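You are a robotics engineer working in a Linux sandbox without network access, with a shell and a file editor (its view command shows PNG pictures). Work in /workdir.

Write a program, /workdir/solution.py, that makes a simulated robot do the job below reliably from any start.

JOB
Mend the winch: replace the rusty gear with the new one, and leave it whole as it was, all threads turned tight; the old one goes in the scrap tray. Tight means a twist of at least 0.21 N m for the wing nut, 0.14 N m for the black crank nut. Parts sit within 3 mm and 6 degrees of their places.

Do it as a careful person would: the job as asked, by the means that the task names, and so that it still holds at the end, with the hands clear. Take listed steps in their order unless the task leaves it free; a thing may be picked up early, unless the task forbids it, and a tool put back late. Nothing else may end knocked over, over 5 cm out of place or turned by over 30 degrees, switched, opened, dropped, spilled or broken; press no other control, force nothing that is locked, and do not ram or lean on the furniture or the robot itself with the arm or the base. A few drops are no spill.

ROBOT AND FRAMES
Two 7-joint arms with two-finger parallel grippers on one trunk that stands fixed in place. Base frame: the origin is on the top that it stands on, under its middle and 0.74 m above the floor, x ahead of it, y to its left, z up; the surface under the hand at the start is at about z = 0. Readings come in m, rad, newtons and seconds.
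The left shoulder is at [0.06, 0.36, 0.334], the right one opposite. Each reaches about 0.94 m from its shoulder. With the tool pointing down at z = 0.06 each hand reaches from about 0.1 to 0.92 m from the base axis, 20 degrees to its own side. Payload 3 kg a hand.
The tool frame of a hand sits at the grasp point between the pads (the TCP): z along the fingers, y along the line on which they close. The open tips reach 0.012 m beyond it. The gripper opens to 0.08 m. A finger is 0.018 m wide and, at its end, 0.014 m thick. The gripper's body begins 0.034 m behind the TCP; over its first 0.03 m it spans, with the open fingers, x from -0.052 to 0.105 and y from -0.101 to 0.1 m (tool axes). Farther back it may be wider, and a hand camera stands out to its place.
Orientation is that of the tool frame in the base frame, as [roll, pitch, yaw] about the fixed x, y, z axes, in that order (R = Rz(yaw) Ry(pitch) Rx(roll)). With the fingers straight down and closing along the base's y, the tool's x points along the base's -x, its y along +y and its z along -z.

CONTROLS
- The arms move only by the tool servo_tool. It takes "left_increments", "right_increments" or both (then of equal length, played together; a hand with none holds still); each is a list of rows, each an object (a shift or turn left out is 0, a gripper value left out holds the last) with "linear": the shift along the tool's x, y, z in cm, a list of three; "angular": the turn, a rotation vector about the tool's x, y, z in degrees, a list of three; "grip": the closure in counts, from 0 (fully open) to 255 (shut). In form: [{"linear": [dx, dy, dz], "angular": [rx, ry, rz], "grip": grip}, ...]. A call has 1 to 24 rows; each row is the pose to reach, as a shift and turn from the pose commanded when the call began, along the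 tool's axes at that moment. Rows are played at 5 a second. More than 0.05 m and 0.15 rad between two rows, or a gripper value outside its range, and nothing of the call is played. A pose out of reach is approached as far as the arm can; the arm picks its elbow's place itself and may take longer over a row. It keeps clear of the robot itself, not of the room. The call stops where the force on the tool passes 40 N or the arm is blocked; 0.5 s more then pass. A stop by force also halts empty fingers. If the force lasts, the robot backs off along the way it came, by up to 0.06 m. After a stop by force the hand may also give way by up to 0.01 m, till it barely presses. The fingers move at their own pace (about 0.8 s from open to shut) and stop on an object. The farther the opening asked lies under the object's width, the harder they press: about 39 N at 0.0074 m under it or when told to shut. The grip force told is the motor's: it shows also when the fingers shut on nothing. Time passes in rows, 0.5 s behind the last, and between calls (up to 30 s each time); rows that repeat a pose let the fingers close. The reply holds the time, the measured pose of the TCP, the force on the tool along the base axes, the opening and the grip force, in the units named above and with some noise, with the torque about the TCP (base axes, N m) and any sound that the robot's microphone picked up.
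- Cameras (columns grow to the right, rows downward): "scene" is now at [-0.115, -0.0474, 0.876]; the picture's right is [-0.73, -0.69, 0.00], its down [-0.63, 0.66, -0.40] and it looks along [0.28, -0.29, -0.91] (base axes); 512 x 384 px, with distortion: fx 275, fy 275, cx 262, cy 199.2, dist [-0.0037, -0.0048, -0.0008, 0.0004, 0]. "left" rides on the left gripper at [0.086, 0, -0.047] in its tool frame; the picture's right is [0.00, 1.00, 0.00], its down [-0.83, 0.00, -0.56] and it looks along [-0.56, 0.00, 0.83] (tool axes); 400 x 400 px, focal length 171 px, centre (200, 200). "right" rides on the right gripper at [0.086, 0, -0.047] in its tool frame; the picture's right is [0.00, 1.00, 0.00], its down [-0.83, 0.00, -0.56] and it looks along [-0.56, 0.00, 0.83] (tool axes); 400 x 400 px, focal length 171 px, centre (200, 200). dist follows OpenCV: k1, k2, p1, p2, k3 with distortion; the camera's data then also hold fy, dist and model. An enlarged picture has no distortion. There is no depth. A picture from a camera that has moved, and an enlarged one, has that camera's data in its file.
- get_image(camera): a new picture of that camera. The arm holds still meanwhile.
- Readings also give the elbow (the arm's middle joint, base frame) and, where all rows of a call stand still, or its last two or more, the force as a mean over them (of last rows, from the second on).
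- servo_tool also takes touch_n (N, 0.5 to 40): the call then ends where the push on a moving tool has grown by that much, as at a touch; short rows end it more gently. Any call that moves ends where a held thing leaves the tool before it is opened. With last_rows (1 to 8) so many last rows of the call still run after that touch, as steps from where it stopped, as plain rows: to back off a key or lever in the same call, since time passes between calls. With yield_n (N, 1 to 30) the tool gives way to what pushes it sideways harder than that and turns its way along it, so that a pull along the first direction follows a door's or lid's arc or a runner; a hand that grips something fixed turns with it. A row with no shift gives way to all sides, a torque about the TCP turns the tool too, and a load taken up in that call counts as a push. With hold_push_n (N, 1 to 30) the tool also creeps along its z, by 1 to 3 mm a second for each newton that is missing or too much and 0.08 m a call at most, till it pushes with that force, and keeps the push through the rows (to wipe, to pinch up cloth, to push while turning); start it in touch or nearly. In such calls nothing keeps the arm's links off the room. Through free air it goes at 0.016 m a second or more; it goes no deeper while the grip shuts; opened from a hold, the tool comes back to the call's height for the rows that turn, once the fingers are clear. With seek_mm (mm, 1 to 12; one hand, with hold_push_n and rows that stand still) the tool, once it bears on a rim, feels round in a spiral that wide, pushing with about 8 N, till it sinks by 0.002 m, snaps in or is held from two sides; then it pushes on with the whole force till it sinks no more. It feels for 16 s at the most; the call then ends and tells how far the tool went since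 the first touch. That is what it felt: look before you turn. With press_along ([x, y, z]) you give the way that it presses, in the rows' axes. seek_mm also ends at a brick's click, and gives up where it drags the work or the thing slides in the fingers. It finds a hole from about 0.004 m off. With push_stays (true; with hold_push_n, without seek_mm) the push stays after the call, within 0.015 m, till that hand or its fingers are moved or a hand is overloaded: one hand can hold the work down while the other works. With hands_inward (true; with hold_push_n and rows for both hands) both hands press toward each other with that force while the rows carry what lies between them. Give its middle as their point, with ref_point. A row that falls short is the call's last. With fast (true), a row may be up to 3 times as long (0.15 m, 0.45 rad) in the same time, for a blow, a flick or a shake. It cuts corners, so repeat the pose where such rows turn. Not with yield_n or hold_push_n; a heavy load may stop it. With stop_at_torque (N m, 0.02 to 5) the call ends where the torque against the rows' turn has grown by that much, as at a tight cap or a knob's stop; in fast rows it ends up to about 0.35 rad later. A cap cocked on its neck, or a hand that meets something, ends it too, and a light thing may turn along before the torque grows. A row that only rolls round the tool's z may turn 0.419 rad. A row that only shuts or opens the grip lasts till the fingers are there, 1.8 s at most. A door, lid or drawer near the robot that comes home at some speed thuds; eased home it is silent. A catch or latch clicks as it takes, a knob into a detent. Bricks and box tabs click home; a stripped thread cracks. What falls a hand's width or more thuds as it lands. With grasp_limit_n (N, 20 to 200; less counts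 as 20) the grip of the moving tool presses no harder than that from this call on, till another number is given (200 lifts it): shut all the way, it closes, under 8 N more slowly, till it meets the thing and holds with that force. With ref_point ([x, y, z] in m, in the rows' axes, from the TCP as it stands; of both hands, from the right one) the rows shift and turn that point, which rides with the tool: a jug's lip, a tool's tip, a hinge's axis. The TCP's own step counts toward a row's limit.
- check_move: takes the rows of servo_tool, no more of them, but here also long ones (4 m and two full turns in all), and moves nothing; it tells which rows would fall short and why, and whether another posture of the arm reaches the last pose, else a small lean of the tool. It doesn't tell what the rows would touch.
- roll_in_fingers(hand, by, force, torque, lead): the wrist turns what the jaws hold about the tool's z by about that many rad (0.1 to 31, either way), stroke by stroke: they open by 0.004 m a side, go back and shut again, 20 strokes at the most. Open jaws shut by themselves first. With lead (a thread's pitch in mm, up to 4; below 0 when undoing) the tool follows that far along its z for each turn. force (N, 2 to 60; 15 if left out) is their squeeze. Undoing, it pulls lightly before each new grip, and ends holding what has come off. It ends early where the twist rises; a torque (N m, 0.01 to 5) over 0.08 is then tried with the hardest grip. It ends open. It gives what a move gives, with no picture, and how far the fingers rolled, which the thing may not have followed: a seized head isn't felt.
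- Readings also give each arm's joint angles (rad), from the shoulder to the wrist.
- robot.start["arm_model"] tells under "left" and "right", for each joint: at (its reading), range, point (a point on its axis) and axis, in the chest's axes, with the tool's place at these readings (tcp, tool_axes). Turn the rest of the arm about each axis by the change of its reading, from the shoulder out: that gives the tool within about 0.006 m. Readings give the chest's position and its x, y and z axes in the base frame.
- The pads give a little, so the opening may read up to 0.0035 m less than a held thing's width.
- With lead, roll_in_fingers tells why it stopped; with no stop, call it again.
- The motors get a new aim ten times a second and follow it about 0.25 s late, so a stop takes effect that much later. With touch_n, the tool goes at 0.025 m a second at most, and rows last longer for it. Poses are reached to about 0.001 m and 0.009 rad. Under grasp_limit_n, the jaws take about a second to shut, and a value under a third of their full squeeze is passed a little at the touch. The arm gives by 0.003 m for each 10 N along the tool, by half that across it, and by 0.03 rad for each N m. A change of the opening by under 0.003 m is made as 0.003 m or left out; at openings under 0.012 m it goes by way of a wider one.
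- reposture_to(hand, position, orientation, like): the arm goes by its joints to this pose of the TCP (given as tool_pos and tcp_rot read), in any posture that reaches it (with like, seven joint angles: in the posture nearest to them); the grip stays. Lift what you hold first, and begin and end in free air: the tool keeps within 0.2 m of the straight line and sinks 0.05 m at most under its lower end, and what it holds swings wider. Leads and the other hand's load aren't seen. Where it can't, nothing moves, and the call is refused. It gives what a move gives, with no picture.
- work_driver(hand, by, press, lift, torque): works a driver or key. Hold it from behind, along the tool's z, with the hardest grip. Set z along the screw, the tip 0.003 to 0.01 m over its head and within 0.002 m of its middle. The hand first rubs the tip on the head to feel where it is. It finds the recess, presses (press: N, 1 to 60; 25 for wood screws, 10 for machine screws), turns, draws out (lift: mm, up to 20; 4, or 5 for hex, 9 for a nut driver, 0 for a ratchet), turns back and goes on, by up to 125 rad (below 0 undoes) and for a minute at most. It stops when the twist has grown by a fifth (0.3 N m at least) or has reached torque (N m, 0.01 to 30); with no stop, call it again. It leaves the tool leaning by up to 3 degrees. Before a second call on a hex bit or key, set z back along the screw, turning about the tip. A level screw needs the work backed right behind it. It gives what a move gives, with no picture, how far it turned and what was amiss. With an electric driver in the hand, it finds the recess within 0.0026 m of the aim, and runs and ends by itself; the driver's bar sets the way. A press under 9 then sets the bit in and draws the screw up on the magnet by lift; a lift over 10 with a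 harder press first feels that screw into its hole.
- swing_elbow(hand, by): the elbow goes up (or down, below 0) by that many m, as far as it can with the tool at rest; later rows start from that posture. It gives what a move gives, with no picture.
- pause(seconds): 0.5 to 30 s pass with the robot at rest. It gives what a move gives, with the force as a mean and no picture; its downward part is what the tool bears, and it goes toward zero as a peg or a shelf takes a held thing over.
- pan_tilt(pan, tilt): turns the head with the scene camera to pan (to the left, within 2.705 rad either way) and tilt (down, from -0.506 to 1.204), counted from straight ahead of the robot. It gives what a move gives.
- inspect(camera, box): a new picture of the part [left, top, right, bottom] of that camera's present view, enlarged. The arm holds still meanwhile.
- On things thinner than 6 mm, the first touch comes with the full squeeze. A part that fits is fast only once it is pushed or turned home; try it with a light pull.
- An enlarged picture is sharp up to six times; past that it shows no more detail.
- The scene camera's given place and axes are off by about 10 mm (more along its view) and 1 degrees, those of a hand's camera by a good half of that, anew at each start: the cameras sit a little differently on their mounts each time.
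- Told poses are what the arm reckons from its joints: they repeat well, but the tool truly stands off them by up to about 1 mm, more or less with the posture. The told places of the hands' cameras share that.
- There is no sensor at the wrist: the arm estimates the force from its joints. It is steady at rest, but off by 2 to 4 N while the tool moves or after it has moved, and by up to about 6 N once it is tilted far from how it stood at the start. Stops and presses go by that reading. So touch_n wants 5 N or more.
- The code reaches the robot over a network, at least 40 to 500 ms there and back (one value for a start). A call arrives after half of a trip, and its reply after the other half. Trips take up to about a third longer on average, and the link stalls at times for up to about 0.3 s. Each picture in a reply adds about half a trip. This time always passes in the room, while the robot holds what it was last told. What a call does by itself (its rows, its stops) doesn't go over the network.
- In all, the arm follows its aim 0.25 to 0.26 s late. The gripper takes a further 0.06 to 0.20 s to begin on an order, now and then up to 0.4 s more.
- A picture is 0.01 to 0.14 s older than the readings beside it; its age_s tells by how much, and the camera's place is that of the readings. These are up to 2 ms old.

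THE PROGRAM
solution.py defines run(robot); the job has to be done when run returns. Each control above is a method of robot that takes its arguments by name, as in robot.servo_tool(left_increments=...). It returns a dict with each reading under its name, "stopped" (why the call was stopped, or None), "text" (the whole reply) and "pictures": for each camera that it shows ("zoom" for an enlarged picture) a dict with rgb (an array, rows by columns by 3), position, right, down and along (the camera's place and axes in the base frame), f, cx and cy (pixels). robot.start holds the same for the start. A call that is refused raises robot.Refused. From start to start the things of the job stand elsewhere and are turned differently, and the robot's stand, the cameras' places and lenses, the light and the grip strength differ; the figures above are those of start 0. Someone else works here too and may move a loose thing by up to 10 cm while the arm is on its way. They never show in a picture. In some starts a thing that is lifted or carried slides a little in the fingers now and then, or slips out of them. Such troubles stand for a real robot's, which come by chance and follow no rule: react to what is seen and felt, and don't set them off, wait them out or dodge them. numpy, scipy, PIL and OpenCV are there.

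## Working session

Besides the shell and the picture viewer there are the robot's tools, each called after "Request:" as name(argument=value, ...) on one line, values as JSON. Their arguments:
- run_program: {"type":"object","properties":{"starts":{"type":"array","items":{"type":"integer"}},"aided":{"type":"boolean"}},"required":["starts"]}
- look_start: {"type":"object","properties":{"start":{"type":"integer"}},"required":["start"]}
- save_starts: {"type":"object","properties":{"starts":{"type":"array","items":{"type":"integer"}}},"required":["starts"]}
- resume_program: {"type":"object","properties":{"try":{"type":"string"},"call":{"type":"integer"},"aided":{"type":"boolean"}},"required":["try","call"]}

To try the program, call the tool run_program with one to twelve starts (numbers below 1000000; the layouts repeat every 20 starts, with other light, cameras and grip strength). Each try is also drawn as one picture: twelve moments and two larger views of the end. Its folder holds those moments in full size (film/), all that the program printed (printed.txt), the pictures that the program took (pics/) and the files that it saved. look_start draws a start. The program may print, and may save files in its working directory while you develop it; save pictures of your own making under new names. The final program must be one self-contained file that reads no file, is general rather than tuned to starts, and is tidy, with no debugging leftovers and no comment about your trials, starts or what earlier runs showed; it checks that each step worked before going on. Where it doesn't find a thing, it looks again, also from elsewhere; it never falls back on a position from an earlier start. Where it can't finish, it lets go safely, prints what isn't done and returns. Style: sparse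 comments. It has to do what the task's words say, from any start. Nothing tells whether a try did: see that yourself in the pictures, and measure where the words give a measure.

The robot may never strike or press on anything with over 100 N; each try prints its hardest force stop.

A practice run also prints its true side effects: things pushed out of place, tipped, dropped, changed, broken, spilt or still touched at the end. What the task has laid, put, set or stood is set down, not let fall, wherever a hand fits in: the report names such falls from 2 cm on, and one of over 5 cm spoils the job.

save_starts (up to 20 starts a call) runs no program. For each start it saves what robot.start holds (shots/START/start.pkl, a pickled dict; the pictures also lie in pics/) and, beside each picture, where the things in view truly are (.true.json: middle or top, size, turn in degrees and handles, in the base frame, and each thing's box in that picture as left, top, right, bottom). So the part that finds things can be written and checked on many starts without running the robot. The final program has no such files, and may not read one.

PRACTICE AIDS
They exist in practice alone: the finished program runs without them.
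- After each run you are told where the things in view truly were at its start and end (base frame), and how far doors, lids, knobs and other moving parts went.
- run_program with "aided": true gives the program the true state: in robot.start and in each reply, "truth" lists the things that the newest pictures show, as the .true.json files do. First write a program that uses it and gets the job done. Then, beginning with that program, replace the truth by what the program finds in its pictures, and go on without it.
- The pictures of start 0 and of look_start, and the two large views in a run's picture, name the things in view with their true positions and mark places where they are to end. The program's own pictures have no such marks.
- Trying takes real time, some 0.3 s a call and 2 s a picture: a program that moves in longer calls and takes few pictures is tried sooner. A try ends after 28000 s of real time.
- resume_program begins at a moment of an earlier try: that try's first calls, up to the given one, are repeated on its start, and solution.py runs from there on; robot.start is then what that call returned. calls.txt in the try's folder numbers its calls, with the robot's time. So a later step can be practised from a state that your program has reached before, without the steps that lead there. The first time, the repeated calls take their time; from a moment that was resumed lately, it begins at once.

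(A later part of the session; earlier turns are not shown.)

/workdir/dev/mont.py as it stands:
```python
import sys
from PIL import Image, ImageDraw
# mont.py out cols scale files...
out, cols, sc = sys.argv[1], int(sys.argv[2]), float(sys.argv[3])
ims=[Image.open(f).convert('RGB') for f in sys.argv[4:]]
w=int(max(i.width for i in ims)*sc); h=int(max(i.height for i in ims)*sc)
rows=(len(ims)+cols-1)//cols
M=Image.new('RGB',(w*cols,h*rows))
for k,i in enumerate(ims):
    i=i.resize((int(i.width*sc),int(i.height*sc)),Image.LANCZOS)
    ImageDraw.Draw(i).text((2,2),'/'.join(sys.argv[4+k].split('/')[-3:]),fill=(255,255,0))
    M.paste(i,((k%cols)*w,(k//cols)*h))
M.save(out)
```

View /tmp/m1.png

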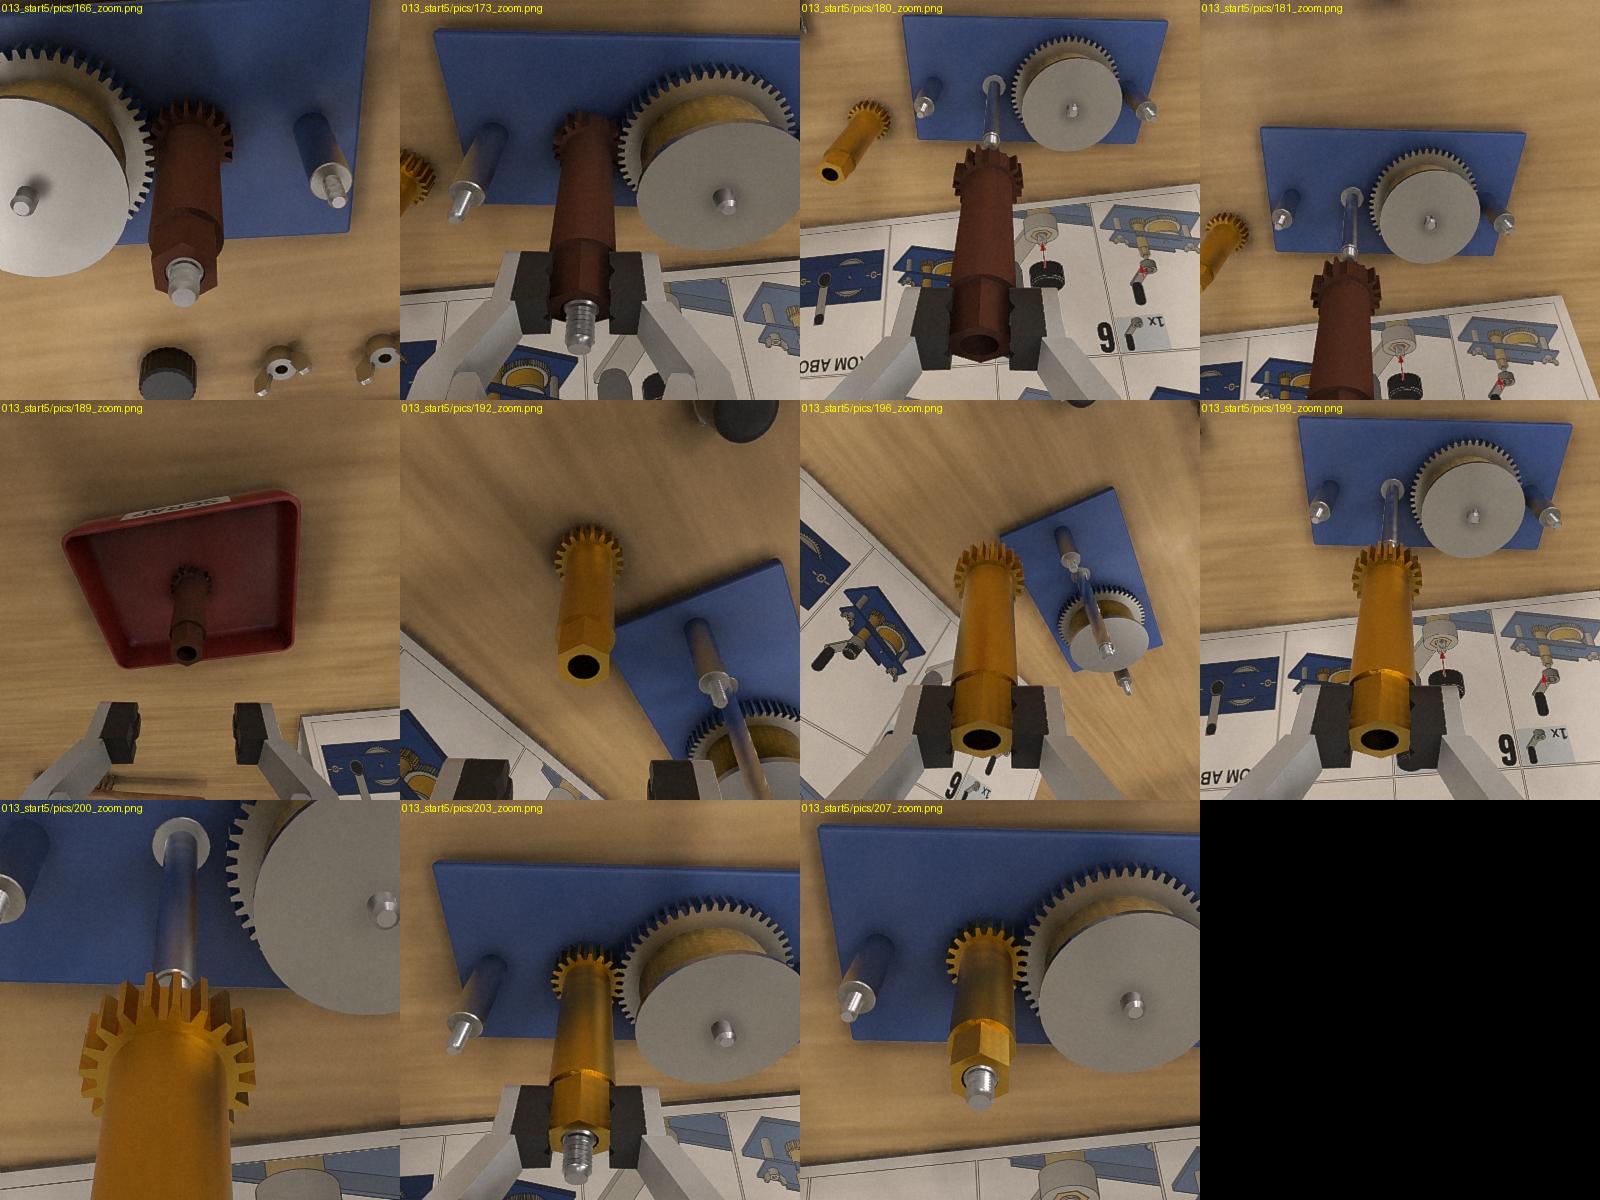

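Request:
resume_program(try="012_start5", call=133, aided=true)

```text
start 5: the program ran to its end; ended at 593 s after 142 calls; force stops 0; side effects: none; picture: runs/014_start5/film.png
truly, at the start (base frame, m): winch frame middle [0.337, 0.196, 0.055], turned -95.0 degrees; new gear middle [0.358, 0.058, 0.044], turned 88.0 degrees; winch cover plate middle [0.337, 0.196, 0.06], turned -95.0 degrees; winch crank middle [0.37, 0.164, 0.106], turned -95.0 degrees; wing nut middle [0.343, 0.272, 0.067], turned -95.0 degrees; wing nut middle [0.331, 0.12, 0.067], turned -95.0 degrees; black crank nut middle [0.334, 0.167, 0.108], turned -95.0 degrees; rusty gear middle [0.335, 0.167, 0.056], turned -95.0 degrees; winch scrap top [0.291, -0.176, 0.004], turned -85.0 degrees; leaflet middle [0.557, 0.156, 0.133], turned -86.0 degrees; oil can middle [0.63, 0.58, 0.093], turned -75.0 degrees; wire brush middle [0.62, -0.32, 0.02], turned -98.0 degrees
truly, at the end (base frame, m): winch frame middle [0.336, 0.195, 0.055], turned -95.0 degrees; new gear middle [0.428, 0.03, 0.012], turned -60.0 degrees; winch cover plate middle [0.13, 0.104, 0.006], turned -95.0 degrees; winch crank middle [0.235, 0.027, 0.024], turned -95.0 degrees; wing nut middle [0.343, 0.271, 0.067], turned -3.0 degrees; wing nut middle [0.329, 0.119, 0.067], turned -166.0 degrees; black crank nut middle [0.199, 0.2, 0.008], turned -73.0 degrees; rusty gear middle [0.334, 0.166, 0.056], turned -88.0 degrees; winch scrap top [0.291, -0.176, 0.004], turned -85.0 degrees; leaflet middle [0.557, 0.156, 0.133], turned -86.0 degrees; scrap tray middle [0.291, -0.176, 0.018], turned -85.0 degrees; oil can middle [0.63, 0.58, 0.093], turned -75.0 degrees
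164.0 0 [0.061, 0.08]
stroke 6 t 549.8 p [331.  119.7  82.7] e [ 1.6 -0.1 -0.1] yaw 15.2 e -0.47 f [ 4.7  0.1 -0.8] tq [-0.11 -0.35 -0.09] w 0.0026 q3 0.53 q7 1.12  
      winch frame [0.336, 0.195, 0.055] -95.0 0 [0.0, 0.11]; wing nut [0.343, 0.271, 0.067] -2.0 0 [0.058, 0.077]; wing nut [0.33, 0.119, 0.07] 15.0 0 [0.06, 0.08]
stroke 7 t 556.2 p [330.8 119.4  82.6] e [ 1.4 -0.4  0.3] yaw 15.3 e -0.41 f [ 5.1 -0.2 -0.4] tq [-0.03 -0.14 -0.08] w 0.0026 q3 0.54 q7 1.13  
      winch frame [0.336, 0.195, 0.055] -95.0 0 [0.0, 0.11]; wing nut [0.343, 0.271, 0.067] -2.0 0 [0.058, 0.077]; wing nut [0.33, 0.119, 0.07] -165.0 0 [0.06, 0.079]
stroke 8 t 563.2 p [331.  119.4  82.1] e [ 1.6 -0.4  0.3] yaw 14.9 e -0.81 f [ 4.7  0.  -0.4] tq [ 0.04 -0.38  0.07] w 0.0026 q3 0.55 q7 1.14  
      winch frame [0.336, 0.195, 0.055] -95.0 0 [0.0, 0.11]; wing nut [0.343, 0.271, 0.067] -2.0 0 [0.058, 0.077]; wing nut [0.33, 0.119, 0.069] 15.0 0 [0.059, 0.079]
stroke 9 t 570.0 p [330.8 119.5  81.5] e [ 1.4 -0.3  0.2] yaw 15.2 e -0.47 f [ 5.8 -0.6  0.1] tq [-0.04 -0.17 -0.1 ] w 0.0026 q3 0.55 q7 1.14  
      winch frame [0.336, 0.195, 0.055] -95.0 0 [0.0, 0.11]; wing nut [0.343, 0.271, 0.067] -2.0 0 [0.058, 0.077]; wing nut [0.33, 0.119, 0.069] -165.0 0 [0.059, 0.078]
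stroke 10 t 576.4 p [330.5 119.5  80.8] e [ 1.1 -0.3  0. ] yaw 15.0 e -0.70 f [ 5.6 -0.2  0.9] tq [ 0.05 -0.06  0.  ] w 0.0026 q3 0.55 q7 1.15  
      winch frame [0.336, 0.195, 0.055] -95.0 0 [0.0, 0.11]; wing nut [0.343, 0.271, 0.067] -2.0 0 [0.058, 0.077]; wing nut [0.33, 0.119, 0.068] 15.0 0 [0.058, 0.078]
stroke 11 t 582.8 p [330.6 119.9  80.2] e [ 1.2  0.1 -0.1] yaw 15.5 e -0.18 f [ 5.3 -0.9 -0.7] tq [ 0.13 -0.33  0.39] w 0.0026 q3 0.56 q7 1.14  
      winch frame [0.336, 0.195, 0.055] -95.0 0 [0.0, 0.11]; wing nut [0.343, 0.271, 0.067] -2.0 0 [0.058, 0.077]; wing nut [0.33, 0.119, 0.068] -164.0 0 [0.058, 0.077]
stroke 12 t 587.9 p [328.6 119.   80.4] e [0. 0. 0.] yaw 191.3 e 0.00 f [-0.4 -1.3 -0.1] tq [ 0.16 -0.12  0.67] w 0.003 q3 1.02 q7 -1.63 stopped in row 2 (right hand): the torque grew by the amount asked; the commanded pose is now the measured one 
      winch frame [0.336, 0.195, 0.055] -95.0 0 [0.0, 0.11]; wing nut [0.343, 0.271, 0.067] -3.0 0 [0.058, 0.077]; wing nut [0.329, 0.119, 0.067] -166.0 0 [0.058, 0.077]
twist (0.75, -0.97)
      winch frame [0.336, 0.195, 0.055] -95.0 0 [0.0, 0.11]; wing nut [0.343, 0.271, 0.067] -3.0 0 [0.058, 0.077]; wing nut [0.329, 0.119, 0.067] -166.0 0 [0.058, 0.077]
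```

```bash
cd /workdir; cut -c1-330 runs/014_start5/printed.txt | head -100; ls runs/014_start5/pics | head -60
```

```text
down t 337.7 p [332.8 165.8  96.6] e [-0.7 -0.8 -0.4] yaw -4.9 e 0.10 f [ 0.2 -1.3  0.5] tq [-0.02 -0.19  0.05] w 0.0347 q3 0.46 q7 1.45  
grip t 338.9 p [332.9 165.7  96.6] e [-0.6 -0.9 -0.4] yaw -4.9 e 0.10 f [ 0.2 -0.1  0.9] tq [-0.09 -0.16 -0.05] w 0.0168 q3 0.46 q7 1.45  
up t 340.3 p [333.3 165.6 115.9] e [-0.2 -1.  -1.1] yaw -4.9 e 0.10 f [ 0.1 -0.4 -5.2] tq [ 0.14 -0.09 -0.22] w 0.0168 q3 0.48 q7 1.43  
      winch frame [0.336, 0.195, 0.055] -95.0 0 [0.0, 0.11]; rusty gear [0.334, 0.166, 0.075] -95.0 0 [0.032, 0.119]
up t 341.5 p [333.1 165.9 136.5] e [-0.4 -0.7 -0.5] yaw -4.9 e 0.10 f [ 1.1  0.6 -5.5] tq [-0.16  0.08 -0.07] w 0.0169 q3 0.53 q7 1.42  
      winch frame [0.336, 0.195, 0.055] -95.0 0 [0.0, 0.11]; rusty gear [0.333, 0.166, 0.095] -95.0 0 [0.052, 0.139]
up t 342.9 p [333.6 165.9 156.4] e [0. 0. 0.] yaw -4.9 e 0.00 f [ 1.3 -0.2 -1.6] tq [-0.04 -0.1  -0.07] w 0.0 q3 0.55 q7 1.40 stopped in row 3 (right hand): the held thing left the tool; the commanded pose is now the measured one 
      winch frame [0.336, 0.195, 0.055] -95.0 0 [0.0, 0.11]; rusty gear [0.334, 0.166, 0.056] -88.0 0 [0.012, 0.099]
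up t 344.1 p [333.6 165.7 176.8] e [ 0.  -0.2  0.4] yaw -4.9 e 0.00 f [ 1.  -2.9 -2.4] tq [ 0.21 -0.01 -0.04] w 0.0 q3 0.57 q7 1.37  
      winch frame [0.336, 0.195, 0.055] -95.0 0 [0.0, 0.11]; rusty gear [0.334, 0.166, 0.056] -88.0 0 [0.012, 0.099]
up t 345.4 p [333.2 165.5 196.4] e [-0.4 -0.4  0. ] yaw -4.9 e 0.00 f [ 0.4 -1.6 -1. ] tq [ 0.08 -0.22 -0.08] w 0.0 q3 0.58 q7 1.35  
      winch frame [0.336, 0.195, 0.055] -95.0 0 [0.0, 0.11]; rusty gear [0.334, 0.166, 0.056] -88.0 0 [0.012, 0.099]
up t 346.6 p [333.5 165.7 216.3] e [-0.1 -0.2 -0.1] yaw -4.9 e 0.00 f [-0.1  0.1 -2.9] tq [-0.09 -0.21 -0.22] w 0.0 q3 0.60 q7 1.33  
      winch frame [0.336, 0.195, 0.055] -95.0 0 [0.0, 0.11]; rusty gear [0.334, 0.166, 0.056] -88.0 0 [0.012, 0.099]
set t 352.9 p [ 291.  -176.4   83.5] e [ 0.  -0.4  0.5] yaw -4.9 e 0.00 f [ 0.8 -0.5  0.9] tq [-0.03 -0.05  0.2 ] w 0.0 q3 0.75 q7 0.54  
open t 354.2 p [ 291.  -176.4   83.5] e [ 0.  -0.4  0.5] yaw -4.9 e 0.00 f [ 0.7 -0.4  0.9] tq [-0.03 -0.04  0.21] w 0.04 q3 0.75 q7 0.54  
      rusty gear [0.334, 0.166, 0.056] -88.0 0 [0.012, 0.099]
      new gear [0.358, 0.058, 0.044] 88.0 0 [0.0, 0.087]
down t 359.7 p [357.8  58.   85.8] e [-0.2  0.   0.8] yaw 57.8 e -0.21 f [ 0.7 -0.4  0.1] tq [-0.01 -0.13 -0.12] w 0.035 q3 0.64 q7 0.33  
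grip t 360.9 p [357.8  57.9  85.8] e [-0.2 -0.1  0.8] yaw 57.8 e -0.21 f [ 0.8 -0.4 -0.1] tq [ 0.02 -0.1  -0.11] w 0.0168 q3 0.64 q7 0.33  
      new gear [0.357, 0.058, 0.168] 88.0 0 [0.125, 0.212]
      winch frame [0.336, 0.195, 0.055] -95.0 0 [0.0, 0.11]; new gear [0.334, 0.166, 0.163] 25.0 0 [0.119, 0.206]
insert t 368.2 p [333.4 167.1 184.4] e [0. 0. 0.] yaw -5.1 e 0.00 f [ 0.1 -0.4 -2.6] tq [ 0.14 -0.18 -0.16] w 0.0168 q3 0.65 q7 1.41 stopped in row 7 (right hand): the force on the tool changed by as much as was asked; the commanded pose now lies on the row's line, as far along as the tool got 
      winch frame [0.336, 0.195, 0.055] -95.0 0 [0.0, 0.11]; new gear [0.333, 0.167, 0.143] 25.0 0 [0.099, 0.186]
insert t 369.2 p [333.7 167.2 184.4] e [0. 0. 0.] yaw -5.1 e 0.00 f [-0.4 -1.5 -0.2] tq [ 0.09 -0.11 -0.01] w 0.0169 q3 0.65 q7 1.41 stopped in row 2 (right hand): the force on the tool changed by as much as was asked; the commanded pose now lies on the row's line, as far along as the tool got 
      winch frame [0.336, 0.195, 0.055] -95.0 0 [0.0, 0.11]; new gear [0.333, 0.167, 0.143] 25.0 0 [0.099, 0.186]
open t 370.6 p [333.6 167.2 184.3] e [-0.1  0.  -0.1] yaw -5.1 e 0.00 f [ 0.5 -1.  -0.1] tq [ 0.29 -0.06 -0.07] w 0.0348 q3 0.65 q7 1.41  
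      winch frame [0.336, 0.195, 0.055] -95.0 0 [0.0, 0.11]; new gear [0.333, 0.167, 0.143] 25.0 0 [0.099, 0.186]
down t 377.6 p [131.7 129.   15.3] e [ 0.3 -0.4 -0.2] yaw 84.7 e -0.28 f [ 0.8 -1.5 -0.1] tq [ 0.17 -0.03  0.1 ] w 0.0698 q3 0.61 q7 0.57  
grip t 379.2 p [131.9 129.   15.2] e [ 0.5 -0.4 -0.3] yaw 85.2 e 0.23 f [ 1.  -0.8 -0.3] tq [ 0.36 -0.07 -0.09] w 0.0517 q3 0.61 q7 0.57  
      winch frame [0.336, 0.195, 0.055] -95.0 0 [0.0, 0.11]; winch cover plate [0.13, 0.104, 0.006] -95.0 0 [0.0, 0.012]
plate t 386.2 p [337.6 223.7  94.9] e [-0.8  0.3 -0.1] yaw 84.9 e -0.11 f [1.4 0.2 0.5] tq [ 0.02  0.06 -0.04] w 0.0 q3 0.72 q7 0.06  
      winch frame [0.336, 0.195, 0.055] -95.0 0 [0.0, 0.11]; winch cover plate [0.13, 0.104, 0.006] -95.0 0 [0.0, 0.012]
plate t 388.6 p [337.3 223.4  72.3] e [0. 0. 0.] yaw 84.9 e 0.00 f [ 0.4 -1.3  1.1] tq [0.25 0.12 0.11] w 0.0 q3 0.68 q7 0.07 stopped in row 8 (right hand): the force on the tool changed by as much as was asked; the commanded pose now lies on the row's line, as far along as the tool got 
      winch frame [0.336, 0.195, 0.055] -95.0 0 [0.0, 0.11]; winch cover plate [0.13, 0.104, 0.006] -95.0 0 [0.0, 0.012]
open t 390.2 p [338.2 223.4  72.3] e [0.9 0.  0. ] yaw 84.9 e -0.00 f [ 0.3 -0.3  0.1] tq [ 0.04 -0.12 -0.12] w 0.0703 q3 0.68 q7 0.07  
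      winch frame [0.336, 0.195, 0.055] -95.0 0 [0.0, 0.11]; winch cover plate [0.13, 0.104, 0.006] -95.0 0 [0.0, 0.012]
down t 397.6 p [198.9 140.6  23.3] e [-0.1 -0.4 -0.2] yaw 119.2 e 0.21 f [-0.2 -1.2  0.2] tq [ 0.08 -0.06  0.14] w 0.02 q3 0.70 q7 -0.14  
grip t 398.6 p [199.3 140.4  23.4] e [ 0.3 -0.6 -0.1] yaw 118.8 e -0.25 f [ 0.2 -1.2 -0.4] tq [ 0.08 -0.09  0.08] w 0.0024 q3 0.70 q7 -0.13  
      winch frame [0.336, 0.195, 0.055] -95.0 0 [0.0, 0.11]; wing nut [0.342, 0.271, 0.083] 21.0 0 [0.073, 0.092]; wing nut [0.199, 0.089, 0.01] 118.0 0 [0.0, 0.019]
touch t 406.8 p [343.2 270.8  87.5] e [0. 0. 0.] yaw 201.0 e 0.00 f [ 2.6 -0.2 -3. ] tq [-0.13 -0.26 -0.02] w 0.0023 q3 0.93 q7 -1.87 stopped in row 4 (right hand): the force on the tool changed by as much as was asked; the commanded pose now lies on the row's line, as far along as the tool got 
      winch frame [0.336, 0.195, 0.055] -95.0 0 [0.0, 0.11]; wing nut [0.343, 0.271, 0.075] 21.0 0 [0.065, 0.084]; wing nut [0.199, 0.089, 0.01] 118.0 0 [0.0, 0.019]
stroke 0 t 409.2 p [342.7 270.9  87.1] e [ 0.1 -0.3  1.1] yaw 20.6 e -0.28 f [ 3.8 -2.9 -1.9] tq [-0.1 -0.1  0.1] w 0.0023 q3 0.48 q7 1.05  
      winch frame [0.336, 0.195, 0.055] -95.0 0 [0.0, 0.11]; wing nut [0.343, 0.271, 0.073] -159.0 0 [0.064, 0.083]; wing nut [0.199, 0.089, 0.01] 118.0 0 [0.0, 0.019]
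stroke 1 t 415.6 p [343.6 271.2  87.4] e [ 1.  -0.   1.9] yaw 20.3 e -0.56 f [ 5.8  0.6 -0.6] tq [ 0.18 -0.15 -0.04] w 0.0024 q3 0.46 q7 1.05  
      winch frame [0.336, 0.195, 0.055] -95.0 0 [0.0, 0.11]; wing nut [0.343, 0.271, 0.073] 20.0 0 [0.063, 0.082]; wing nut [0.199, 0.089, 0.01] 118.0 0 [0.0, 0.019]
stroke 2 t 422.1 p [343.6 271.3  86.4] e [1.  0.1 1.4] yaw 20.6 e -0.28 f [ 4.   0.  -0.2] tq [ 0.05 -0.09 -0.24] w 0.0026 q3 0.48 q7 1.06  
      winch frame [0.336, 0.195, 0.055] -95.0 0 [0.0, 0.11]; wing nut [0.343, 0.271, 0.072] -159.0 0 [0.063, 0.082]; wing nut [0.199, 0.089, 0.01] 118.0 0 [0.0, 0.019]
stroke 3 t 429.6 p [343.5 271.2  86.4] e [ 0.9 -0.   1.9] yaw 20.5 e -0.39 f [ 3.7  0.2 -0.2] tq [-0.02 -0.2   0.06] w 0.0024 q3 0.47 q7 1.05  
      winch frame [0.336, 0.195, 0.055] -95.0 0 [0.0, 0.11]; wing nut [0.343, 0.271, 0.072] 21.0 0 [0.062, 0.081]; wing nut [0.199, 0.089, 0.01] 118.0 0 [0.0, 0.019]
stroke 4 t 435.9 p [343.  271.2  85.9] e [ 0.4 -0.   1.9] yaw 20.6 e -0.28 f [ 1.6 -4.2  0.4] tq [ 0.01 -0.22  0.05] w 0.0023 q3 0.49 q7 1.06  
      winch frame [0.336, 0.195, 0.055] -95.0 0 [0.0, 0.11]; wing nut [0.343, 0.271, 0.071] -159.0 0 [0.062, 0.081]; wing nut [0.199, 0.089, 0.01] 118.0 0 [0.0, 0.019]
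stroke 5 t 443.0 p [343.5 271.3  85.5] e [0.9 0.1 2. ] yaw 20.7 e -0.16 f [ 4.2  0.6 -0.2] tq [ 0.05 -0.23 -0.1 ] w 0.0024 q3 0.48 q7 1.06  
      winch frame [0.336, 0.195, 0.055] -95.0 0 [0.0, 0.11]; wing nut [0.343, 0.271, 0.071] 21.0 0 [0.061, 0.08]; wing nut [0.199, 0.089, 0.01] 118.0 0 [0.0, 0.019]
stroke 6 t 449.3 p [343.8 271.3  85. ] e [1.2 0.1 2. ] yaw 20.6 e -0.28 f [4.6 0.  0.2] tq [-0.08 -0.18 -0.03] w 0.0024 q3 0.47 q7 1.06  
      winch frame [0.336, 0.195, 0.055] -95.0 0 [0.0, 0.11]; wing nut [0.343, 0.271, 0.07] -159.0 0 [0.061, 0.08]; wing nut [0.199, 0.089, 0.01] 118.0 0 [0.0, 0.019]
stroke 7 t 456.0 p [343.6 271.2  84. ] e [ 1.  -0.   1.5] yaw 20.5 e -0.39 f [ 4.8  0.1 -0.5] tq [ 0.16 -0.26  0.05] w 0.0024 q3 0.49 q7 1.06  
      winch frame [0.336, 0.195, 0.055] -95.0 0 [0.0, 0.11]; wing nut [0.343, 0.271, 0.07] 21.0 0 [0.06, 0.079]; wing nut [0.199, 0.089, 0.01] 118.0 0 [0.0, 0.019]
stroke 8 t 462.7 p [343.3 271.3  83.7] e [0.7 0.1 1.7] yaw 20.7 e -0.16 f [ 3.3 -3.7 -0.4] tq [0.1  0.05 0.06] w 0.0023 q3 0.48 q7 1.06  
      winch frame [0.336, 0.195, 0.055] -95.0 0 [0.0, 0.11]; wing nut [0.343, 0.271, 0.069] -159.0 0 [0.06, 0.079]; wing nut [0.199, 0.089, 0.01] 118.0 0 [0.0, 0.019]
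stroke 9 t 469.2 p [343.9 271.4  83. ] e [1.3 0.2 1.5] yaw 20.5 e -0.39 f [ 5.7  0.9 -0.1] tq [-0.06 -0.21  0.09] w 0.0026 q3 0.50 q7 1.07  
      winch frame [0.336, 0.195, 0.055] -95.0 0 [0.0, 0.11]; wing nut [0.343, 0.271, 0.069] 21.0 0 [0.059, 0.078]; wing nut [0.199, 0.089, 0.01] 118.0 0 [0.0, 0.019]
stroke 10 t 475.5 p [343.  271.   82.6] e [ 0.4 -0.2  1.6] yaw 20.8 e -0.10 f [ 1.5 -3.  -0.3] tq [-0.03 -0.1  -0.07] w 0.0023 q3 0.50 q7 1.06  
      winch frame [0.336, 0.195, 0.055] -95.0 0 [0.0, 0.11]; wing nut [0.343, 0.271, 0.068] -159.0 0 [0.059, 0.078]; wing nut [0.199, 0.089, 0.01] 118.0 0 [0.0, 0.019]
stroke 11 t 481.8 p [343.1 271.   82.7] e [ 0.5 -0.2  2.2] yaw 20.6 e -0.28 f [ 2.8 -4.8  1.7] tq [ 0.03 -0.11  0.03] w 0.0023 q3 0.51 q7 1.08  
      winch frame [0.336, 0.195, 0.055] -95.0 0 [0.0, 0.11]; wing nut [0.343, 0.271, 0.068] 21.0 0 [0.058, 0.077]; wing nut [0.199, 0.089, 0.01] 118.0 0 [0.0, 0.019]
stroke 12 t 487.1 p [342.7 270.9  82.8] e [0. 0. 0.] yaw 172.7 e 0.00 f [ 1.3 -1.5  0.6] tq [ 0.19 -0.11  0.74] w 0.0034 q3 0.88 q7 -1.41 stopped in row 3 (right hand): the torque grew by the amount asked; the commanded pose is now the measured one 
      winch frame [0.336, 0.195, 0.055] -95.0 0 [0.0, 0.11]; wing nut [0.343, 0.271, 0.067] -3.0 0 [0.058, 0.077]; wing nut [0.199, 0.089, 0.01] 118.0 0 [0.0, 0.019]
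twist (0.74, -0.97)
      winch frame [0.336, 0.195, 0.055] -95.0 0 [0.0, 0.11]; wing nut [0.343, 0.271, 0.067] -3.0 0 [0.058, 0.077]; wing nut [0.199, 0.089, 0.01] 118.0 0 [0.0, 0.019]
down t 498.4 p [199.1  88.6  23. ] e [ 0.1 -0.4 -0.5] yaw 117.9 e -0.11 f [ 0.7  0.  -0.2] tq [-0.1  -0.12  0.05] w 0.0204 q3 0.70 q7 -0.10  
grip t 499.5 p [199.   88.6  23.2] e [ 0.  -0.4 -0.3] yaw 117.9 e -0.11 f [ 0.6 -0.3 -0.2] tq [-0.06 -0.13  0.04] w 0.0024 q3 0.70 q7 -0.10  
      winch frame [0.336, 0.195, 0.055] -95.0 0 [0.0, 0.11]; wing nut [0.343, 0.271, 0.067] -3.0 0 [0.058, 0.077]; wing nut [0.329, 0.12, 0.083] -164.0 0 [0.073, 0.092]
touch t 507.6 p [330.3 119.4  87.3] e [0. 0. 0.] yaw 195.6 e 0.00 f [ 0.6 -0.7  1.3] tq [ 0.08 -0.22 -0.03] w 0.0024 q3 1.03 q7 -1.71 stopped in row 5 (right hand): the force on the tool changed by as much as was asked; the commanded pose now lies on the row's line, as far along as the tool got 
      winch frame [0.336, 0.195, 0.055] -95.0 0 [0.0, 0.11]; wing nut [0.343, 0.271, 0.067] -2.0 0 [0.058, 0.077]; wing nut [0.33, 0.119, 0.073] -164.0 0 [0.064, 0.083]
stroke 0 t 510.8 p [329.4 119.2  86.6] e [ 0.  -0.6  0.8] yaw 15.0 e -0.70 f [ 2.2 -4.1  2.6] tq [ 0.13 -0.08 -0.05] w 0.0024 q3 0.55 q7 1.13  
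      winch frame [0.336, 0.195, 0.055] -95.0 0 [0.0, 0.11]; wing nut [0.343, 0.271, 0.067] -2.0 0 [0.058, 0.077]; wing nut [0.33, 0.119, 0.073] 15.0 0 [0.063, 0.083]
stroke 1 t 517.1 p [330.4 119.4  85.3] e [ 1.  -0.4  0. ] yaw 15.5 e -0.18 f [ 6.2 -0.6 -0.6] tq [ 0.03 -0.26  0.06] w 0.0025 q3 0.55 q7 1.12  
      winch frame [0.336, 0.195, 0.055] -95.0 0 [0.0, 0.11]; wing nut [0.343, 0.271, 0.067] -2.0 0 [0.058, 0.077]; wing nut [0.33, 0.119, 0.072] -164.0 0 [0.063, 0.082]
stroke 2 t 523.5 p [330.5 119.6  84.7] e [ 1.1 -0.2 -0.1] yaw 15.0 e -0.70 f [5.3 0.5 0.1] tq [-0.09 -0.28  0.11] w 0.0026 q3 0.54 q7 1.13  
      winch frame [0.336, 0.195, 0.055] -95.0 0 [0.0, 0.11]; wing nut [0.343, 0.271, 0.067] -2.0 0 [0.058, 0.077]; wing nut [0.33, 0.119, 0.072] 15.0 0 [0.062, 0.082]
stroke 3 t 529.8 p [330.7 119.6  84.2] e [ 1.3 -0.2 -0.1] yaw 15.0 e -0.70 f [ 6.4  0.8 -0.2] tq [-0.07 -0.03  0.06] w 0.0026 q3 0.54 q7 1.13  
      winch frame [0.336, 0.195, 0.055] -95.0 0 [0.0, 0.11]; wing nut [0.343, 0.271, 0.067] -2.0 0 [0.058, 0.077]; wing nut [0.33, 0.119, 0.071] -165.0 0 [0.062, 0.081]
stroke 4 t 537.0 p [330.7 119.3  83.8] e [ 1.3 -0.5  0. ] yaw 15.2 e -0.47 f [ 5.  -0.3  0.4] tq [-0.13 -0.22 -0.02] w 0.0026 q3 0.53 q7 1.12  
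      winch frame [0.336, 0.195, 0.055] -95.0 0 [0.0, 0.11]; wing nut [0.343, 0.271, 0.067] -2.0 0 [0.058, 0.077]; wing nut [0.33, 0.119, 0.071] 15.0 0 [0.061, 0.081]
stroke 5 t 543.3 p [330.3 119.6  83.5] e [ 0.9 -0.2  0.2] yaw 15.5 e -0.18 f [ 4.8 -1.2  0.6] tq [-0.09 -0.23  0.15] w 0.0026 q3 0.54 q7 1.12  
      winch frame [0.336, 0.195, 0.055] -95.0 0 [0.0, 0.11]; wing nut [0.343, 0.271, 0.067] -2.0 0 [0.058, 0.077]; wing nut [0.33, 0.119, 0.07] -164.0 0 [0.061, 0.08]
stroke 6 t 549.8 p [331.  119.7  82.7] e [ 1.6 -0.1 -0.1] yaw 15.2 e -0.47 f [ 4.7  0.1 -0.8] tq [-0.11 -0.35 -0.09] w 0.0026 q3 0.53 q7 1.12  
      winch frame [0.336, 0.195, 0.055] -95.0 0 [0.0, 0.11]; wing nut [0.343, 0.271, 0.067] -2.0 0 [0.058, 0.077]; wing nut [0.33, 0.119, 0.07] 15.0 0 [0.06, 0.08]
stroke 7 t 556.2 p [330.8 119.4  82.6] e [ 1.4 -0.4  0.3] yaw 15.3 e -0.41 f [ 5.1 -0.2 -0.4] tq [-0.03 -0.14 -0.08] w 0.0026 q3 0.54 q7 1.13  
      winch frame [0.336, 0.195, 0.055] -95.0 0 [0.0, 0.11]; wing nut [0.343, 0.271, 0.067] -2.0 0 [0.058, 0.077]; wing nut [0.33, 0.119, 0.07] -165.0 0 [0.06, 0.079]
stroke 8 t 563.2 p [331.  119.4  82.1] e [ 1.6 -0.4  0.3] yaw 14.9 e -0.81 f [ 4.7  0.  -0.4] tq [ 0.04 -0.38  0.07] w 0.0026 q3 0.55 q7 1.14  
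      winch frame [0.336, 0.195, 0.055] -95.0 0 [0.0, 0.11]; wing nut [0.343, 0.271, 0.067] -2.0 0 [0.058, 0.077]; wing nut [0.33, 0.119, 0.069] 15.0 0 [0.059, 0.079]
stroke 9 t 570.0 p [330.8 119.5  81.5] e [ 1.4 -0.3  0.2] yaw 15.2 e -0.47 f [ 5.8 -0.6  0.1] tq [-0.04 -0.17 -0.1 ] w 0.0026 q3 0.55 q7 1.14  
      winch frame [0.336, 0.195, 0.055] -95.0 0 [0.0, 0.11]; wing nut [0.343, 0.271, 0.067] -2.0 0 [0.058, 0.077]; wing nut [0.33, 0.119, 0.069] -165.0 0 [0.059, 0.078]
stroke 10 t 576.4 p [330.5 119.5  80.8] e [ 1.1 -0.3  0. ] yaw 15.0 e -0.70 f [ 5.6 -0.2  0.9] tq [ 0.05 -0.06  0.  ] w 0.0026 q3 0.55 q7 1.15  
      winch frame [0.336, 0.195, 0.055] -95.0 0 [0.0, 0.11]; wing nut [0.343, 0.271, 0.067] -2.0 0 [0.058, 0.077]; wing nut [0.33, 0.119, 0.068] 15.0 0 [0.058, 0.078]
stroke 11 t 582.8 p [330.6 119.9  80.2] e [ 1.2  0.1 -0.1] yaw 15.5 e -0.18 f [ 5.3 -0.9 -0.7] tq [ 0.13 -0.33  0.39] w 0.0026 q3 0.56 q7 1.14  
      winch frame [0.336, 0.195, 0.055] -95.0 0 [0.0, 0.11]; wing nut [0.343, 0.271, 0.067] -2.0 0 [0.058, 0.077]; wing nut [0.33, 0.119, 0.068] -164.0 0 [0.058, 0.077]
stroke 12 t 587.9 p [328.6 119.   80.4] e [0. 0. 0.] yaw 191.3 e 0.00 f [-0.4 -1.3 -0.1] tq [ 0.16 -0.12  0.67] w 0.003 q3 1.02 q7 -1.63 stopped in row 2 (right hand): the torque grew by the amount asked; the commanded pose is now the measured one 
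167_zoom.json
167_zoom.png
173_zoom.json
173_zoom.png
180_zoom.json
180_zoom.png
181_zoom.json
181_zoom.png
189_zoom.json
189_zoom.png
192_zoom.json
192_zoom.png
196_zoom.json
196_zoom.png
200_zoom.json
200_zoom.png
201_zoom.json
201_zoom.png
204_zoom.json
204_zoom.png
207_zoom.json
207_zoom.png
215_zoom.json
215_zoom.png
218_zoom.json
218_zoom.png
220_zoom.json
220_zoom.png
223_zoom.json
223_zoom.png
235_zoom.json
235_zoom.png
238_zoom.json
238_zoom.png
271_zoom.json
271_zoom.png
285_zoom.json
285_zoom.png
287_zoom.json
287_zoom.png
319_zoom.json
319_zoom.png
```

View /workdir/runs/014_start5/film.png

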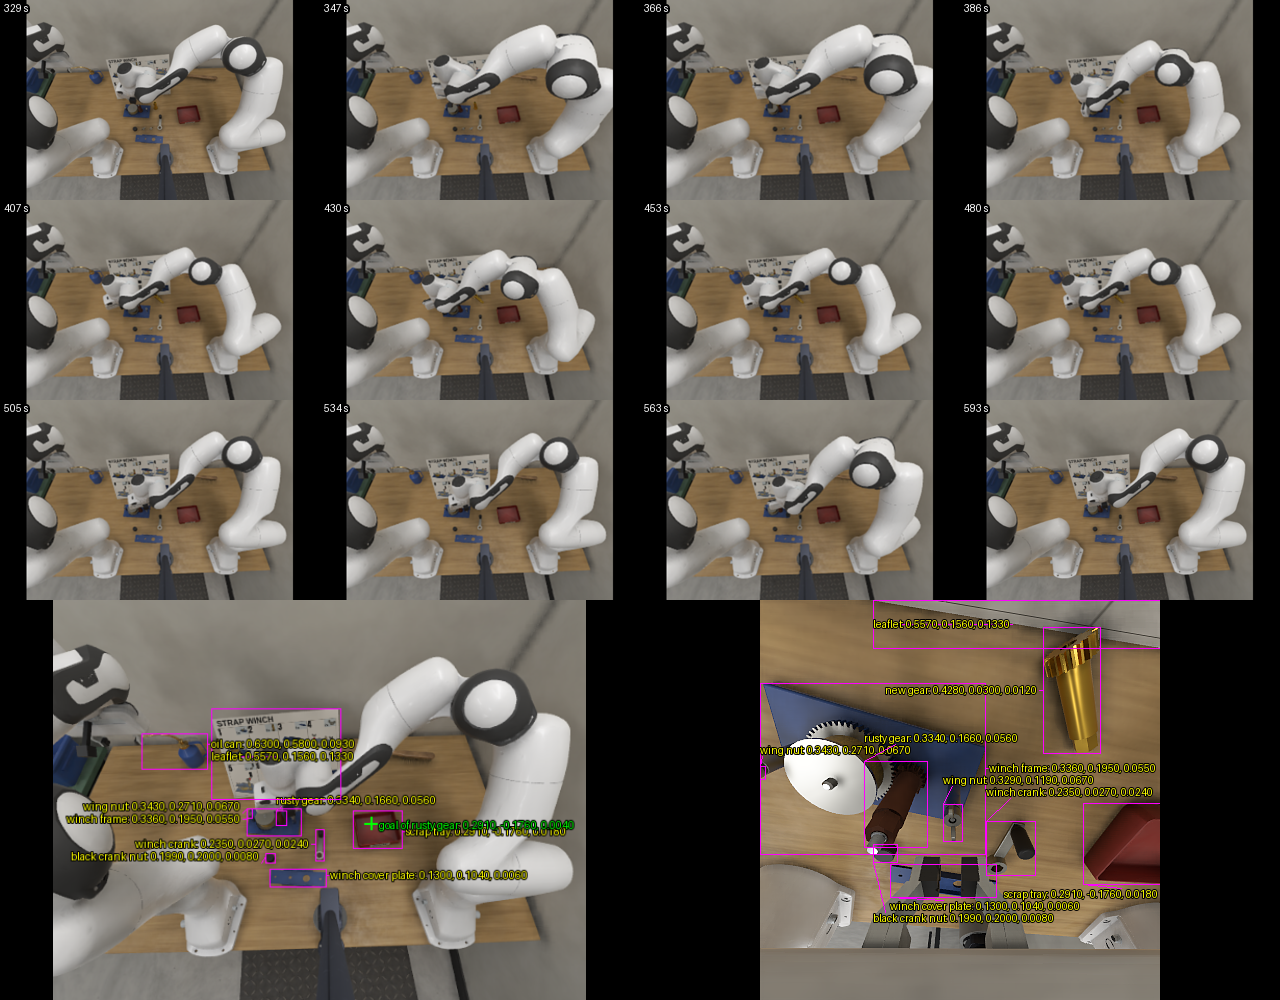

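```bash
cd /workdir; cat > dev/lay.py <<'EOF'
import json,glob,numpy as np,math,pickle
def things(s):
    T={}
    for f in glob.glob(f'/workdir/shots/{s}/pics/*.true.json'):
        for t in json.load(open(f))['things']:
            T.setdefault(t['name'],t)
    return T
if __name__=='__main__':
  for s in range(20):
    T=things(s)
    w=np.array(T['winch frame']['centre'][:2]); y=math.radians(T['winch frame']['yaw']); ex=np.array([math.cos(y),math.sin(y)])
    g=np.array(T['new gear']['centre'][:2]); t=np.array(T['winch scrap']['top'][:2]); L=T['leaflet']
    o=f'{s:2d} w {w} {T["winch frame"]["yaw"]:5.0f} g {g} t {t} leaf {L["centre"][:2]} {L["yaw"]:.0f}'
    for n,sh in (('R',[.06,-.36]),('L',[.06,.36])):
        d=[np.linalg.norm(p-sh) for p in (w-.076*ex,w+.076*ex,g,t)]
        o+=f' | {n} '+' '.join('%.2f%s'%(v,'*' if v<.3 or v>.78 else ' ') for v in d)
    print(o)
EOF
python3 dev/lay.py; python3 - <<'EOF'
import pickle,numpy as np
s=pickle.load(open('/workdir/shots/5/start.pkl','rb'))
print(s.keys())
import json
for side in ('left','right'):
    print(side, s['arm_model'][side])
EOF
```

```text
 0 w [ 0.201 -0.168]  -136 g [ 0.354 -0.372] t [ 0.384 -0.506] leaf [0.597, -0.23] -87 | R 0.31  0.16* 0.29* 0.36  | L 0.51  0.59  0.79* 0.92*
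 1 w [ 0.261 -0.226]   -57 g [ 0.308 -0.413] t [ 0.237 -0.622] leaf [0.491, -0.352] -85 | R 0.25* 0.25* 0.25* 0.32  | L 0.55  0.69  0.81* 1.00*
 2 w [ 0.313 -0.315]   -79 g [ 0.402 -0.164] t [ 0.232 -0.55 ] leaf [0.594, -0.271] -92 | R 0.27* 0.27* 0.39  0.26* | L 0.65  0.80* 0.63  0.93*
 3 w [0.294 0.166]   -24 g [0.313 0.014] t [ 0.23  -0.154] leaf [0.599, 0.17] -84 | R 0.58  0.58  0.45  0.27* | L 0.23* 0.38  0.43  0.54 
 4 w [0.263 0.213]  -107 g [0.321 0.057] t [ 0.263 -0.165] leaf [0.473, 0.249] -94 | R 0.68  0.53  0.49  0.28* | L 0.24* 0.28* 0.40  0.56 
 5 w [0.337 0.196]   -95 g [0.358 0.058] t [ 0.291 -0.176] leaf [0.557, 0.156] -86 | R 0.69  0.55  0.51  0.30* | L 0.30* 0.36  0.42  0.58 
 6 w [ 0.212 -0.198]  -115 g [ 0.437 -0.259] t [ 0.329 -0.464] leaf [0.617, -0.241] -89 | R 0.30* 0.15* 0.39  0.29* | L 0.52  0.64  0.72  0.87*
 7 w [0.324 0.105]   -76 g [ 0.181 -0.246] t [ 0.317 -0.123] leaf [0.556, -0.039] -83 | R 0.59  0.48  0.17* 0.35  | L 0.31  0.43  0.62  0.55 
 8 w [ 0.316 -0.208]   -95 g [ 0.185 -0.333] t [ 0.367 -0.605] leaf [0.528, -0.206] -90 | R 0.35  0.26* 0.13* 0.39  | L 0.56  0.69  0.70  1.01*
 9 w [0.29  0.096]   -83 g [0.148 0.059] t [ 0.182 -0.165] leaf [0.52, -0.038] -86 | R 0.58  0.45  0.43  0.23* | L 0.29* 0.42  0.31  0.54 
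10 w [0.34 0.05]   -21 g [ 0.476 -0.262] t [ 0.151 -0.19 ] leaf [0.601, 0.009] -83 | R 0.48  0.52  0.43  0.19* | L 0.35  0.49  0.75  0.56 
11 w [0.236 0.117]   -56 g [ 0.408 -0.019] t [ 0.233 -0.161] leaf [0.592, -0.148] -86 | R 0.56  0.47  0.49  0.26* | L 0.22* 0.38  0.51  0.55 
12 w [0.239 0.015]   -75 g [ 0.397 -0.225] t [ 0.342 -0.468] leaf [0.59, -0.085] -98 | R 0.48  0.36  0.36  0.30  | L 0.31  0.46  0.68  0.87*
13 w [0.213 0.085]   -80 g [0.339 0.052] t [ 0.262 -0.136] leaf [0.501, 0.188] -89 | R 0.54  0.41  0.50  0.30  | L 0.24* 0.39  0.42  0.54 
14 w [0.28  0.259]   -96 g [0.279 0.032] t [ 0.246 -0.18 ] leaf [0.545, 0.156] -99 | R 0.73  0.58  0.45  0.26* | L 0.23* 0.28* 0.39  0.57 
15 w [ 0.249 -0.122]   -87 g [ 0.415 -0.196] t [ 0.291 -0.532] leaf [0.608, -0.185] -90 | R 0.36  0.25* 0.39  0.29* | L 0.45  0.59  0.66  0.92*
16 w [0.305 0.074]  -118 g [ 0.255 -0.175] t [ 0.112 -0.153] leaf [0.589, -0.09] -81 | R 0.57  0.42  0.27* 0.21* | L 0.36  0.41  0.57  0.52 
17 w [0.297 0.178]   -73 g [ 0.429 -0.031] t [ 0.194 -0.086] leaf [0.585, 0.08] -86 | R 0.65  0.53  0.49  0.31  | L 0.24* 0.36  0.54  0.47 
dict_keys(['stopped', 'text', 'clock', 'left_tool_pos', 'left_tcp_rot', 'left_ft_force', 'left_wrist_torque', 'left_width', 'left_grasp_force', 'left_joint angles', 'left_elbow', 'right_tool_pos', 'right_tcp_rot', 'right_ft_force', 'right_wrist_torque', 'right_width', 'right_grasp_force', 'right_joint angles', 'right_elbow', 'chest position', 'chest axes', 'head pan, tilt', 'pictures', 'arm_model'])
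left {'at': [-0.47508, -0.49428, 0.01431, 2.47296, 0.0075, 1.16326, -0.46513], 'range': [[-2.86234, 2.86234], [-1.72788, 1.72788], [-2.86234, 2.86234], [0.10472, 3.03687], [-2.86234, 2.86234], [-0.57596, 3.12414], [-3.64774, 2.07694]], 'point': [[0.06, 0.36, 0.0], [0.06, 0.36, 0.0], [-0.0733, 0.2914, 0.2782], [-0.0082, 0.3236, 0.3174], [0.3363, 0.496, 0.2408], [0.3363, 0.496, 0.2408], [0.4149, 0.5354, 0.1337]], 'axis': [[0.0, 0.0, -1.0], [-0.4574, 0.8893, 0.0], [0.4218, 0.217, -0.8803], [-0.4462, 0.8949, 0.0067], [-0.8203, -0.412, 0.3967], [-0.4488, 0.8936, -0.0001], [0.0003, 0.0002, 1.0]], 'slides': [False, False, False, False, False, False, False], 'tcp': [0.4149, 0.5354, 0.0337], 'tool_axes': [[-1.0, -0.0004, 0.0003], [-0.0004, 1.0, -0.0002], [-0.0003, -0.0002, -1.0]]}
right {'at': [0.48834, 0.52674, 0.05201, 1.40743, -0.02793, 1.20829, 0.54419], 'range': [[-2.86234, 2.86234], [-1.72788, 1.72788], [-2.86234, 2.86234], [0.10472, 3.03687], [-2.86234, 2.86234], [-0.57596, 3.12414], [-3.64774, 2.07694]], 'point': [[0.06, -0.36, 0.0], [0.06, -0.36, 0.0], [0.2003, -0.2855, 0.2732], [0.2612, -0.2483, 0.2318], [0.5948, -0.0496, 0.1727], [0.5948, -0.0496, 0.1727], [0.6701, -0.0041, 0.0657]], 'axis': [[0.0, 0.0, 1.0], [-0.4691, 0.8831, 0.0], [0.4439, 0.2358, 0.8645], [-0.5082, 0.8609, 0.0261], [0.8004, 0.4833, -0.3548], [-0.5168, 0.8561, 0.0001], [-0.0001, 0.0, -1.0]], 'slides': [False, False, False, False, False, False, False], 'tcp': [0.6701, -0.0041, -0.0343], 'tool_axes': [[-1.0, 0.001, 0.0001], [0.001, 1.0, 0.0], [-0.0001, 0.0, -1.0]]}Traceback (most recent call last):
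  File "/workdir/dev/lay.py", line 12, in <module>
    g=np.array(T['new gear']['centre'][:2]); t=np.array(T['winch scrap']['top'][:2]); L=T['leaflet']
               ~^^^^^^^^^^^^
KeyError: 'new gear'
```

```bash
cd /workdir; cat runs/013_start5/pics/200_zoom.json; echo; cat shots/5/pics/000_right.json; echo; cat shots/5/pics/000_scene.json; python3 dev/mont.py /tmp/m1.png 5 0.72 $(for s in $(seq 0 19); do echo shots/$s/pics/000_scene.png; done); python3 - <<'EOF'
import pickle
s=pickle.load(open('/workdir/shots/5/start.pkl','rb'))
for k,p in s['pictures'].items(): print(k,{a:(b if a!='rgb' else b.shape) for a,b in p.items()})
print(s['text'])
EOF
```

```text
{"position": [0.2491, 0.1738, 0.2535], "right": [0.0809, 0.9967, -0.0023], "down": [0.8259, -0.0658, 0.56], "along": [0.5581, -0.0471, -0.8285], "f": 853.4, "cx": 200.0, "cy": 250.0, "age_s": 0.036}
{"position": [0.5848, -0.0042, 0.3469], "right": [0.0017, 1.0, 0.001], "down": [0.8277, -0.0019, 0.5612], "along": [0.5612, -0.0002, -0.8277], "f": 170.7, "cx": 200.0, "cy": 200.0, "age_s": 0.048}
{"position": [-0.0897, -0.0017, 0.8801], "right": [-0.0251, -0.9997, 0.0], "down": [-0.8884, 0.0223, -0.4586], "along": [0.4584, -0.0115, -0.8887], "f": 249.1, "cx": 262.0, "cy": 199.2, "fy": 249.1, "dist": [-0.0037, -0.0048, -0.0008, 0.0004, 0], "model": "radial", "age_s": 0.02}scene {'position': array([-0.0897, -0.0017,  0.8801]), 'right': array([-0.0251, -0.9997,  0.    ]), 'down': array([-0.8884,  0.0223, -0.4586]), 'along': array([ 0.4584, -0.0115, -0.8887]), 'f': 249.1, 'cx': 262.0, 'cy': 199.2, 'fy': 249.1, 'dist': array([-0.0037, -0.0048, -0.0008,  0.0004,  0.    ]), 'model': 'radial', 'age_s': 0.02, 'rgb': (384, 512, 3)}
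right {'position': array([ 0.5848, -0.0042,  0.3469]), 'right': array([0.0017, 1.    , 0.001 ]), 'down': array([ 0.8277, -0.0019,  0.5612]), 'along': array([ 5.612e-01, -2.000e-04, -8.277e-01]), 'f': 170.7, 'cx': 200.0, 'cy': 200.0, 'age_s': 0.048, 'rgb': (400, 400, 3)}
left {'position': array([0.3302, 0.535 , 0.4151]), 'right': array([0.   , 1.   , 0.001]), 'down': array([ 8.277e-01, -6.000e-04,  5.611e-01]), 'along': array([ 5.611e-01,  8.000e-04, -8.277e-01]), 'f': 170.7, 'cx': 200.0, 'cy': 200.0, 'age_s': 0.034, 'rgb': (400, 400, 3)}
clock: 0.0
left_tool_pos: [0.4152, 0.5352, 0.3676]
left_tcp_rot: [3.141, 0.0, 3.141]
left_ft_force: [0.1, 0.0, 0.2]
left_wrist_torque: [0.0, 0.0, -0.02]
left_width: 0.08
left_grasp_force: 0.0
left_joint angles: [-0.475, -0.494, 0.014, 2.473, 0.007, 1.164, -0.464]
left_elbow: [-0.008, 0.324, 0.6508]
right_tool_pos: [0.67, -0.0042, 0.2994]
right_tcp_rot: [3.141, 0.0, 3.14]
right_ft_force: [-0.1, -0.1, 0.0]
right_wrist_torque: [0.01, -0.02, 0.0]
right_width: 0.08
right_grasp_force: 0.0
right_joint angles: [0.489, 0.527, 0.052, 1.407, -0.028, 1.208, 0.545]
right_elbow: [0.2609, -0.248, 0.5661]
chest position: [0.0001, 0.0001, 0.3339]
chest axes: [[1.0, -0.0002, 0.0], [0.0002, 1.0, 0.0], [0.0, 0.0, 1.0]]
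head pan, tilt: [-0.024, 1.094]
```

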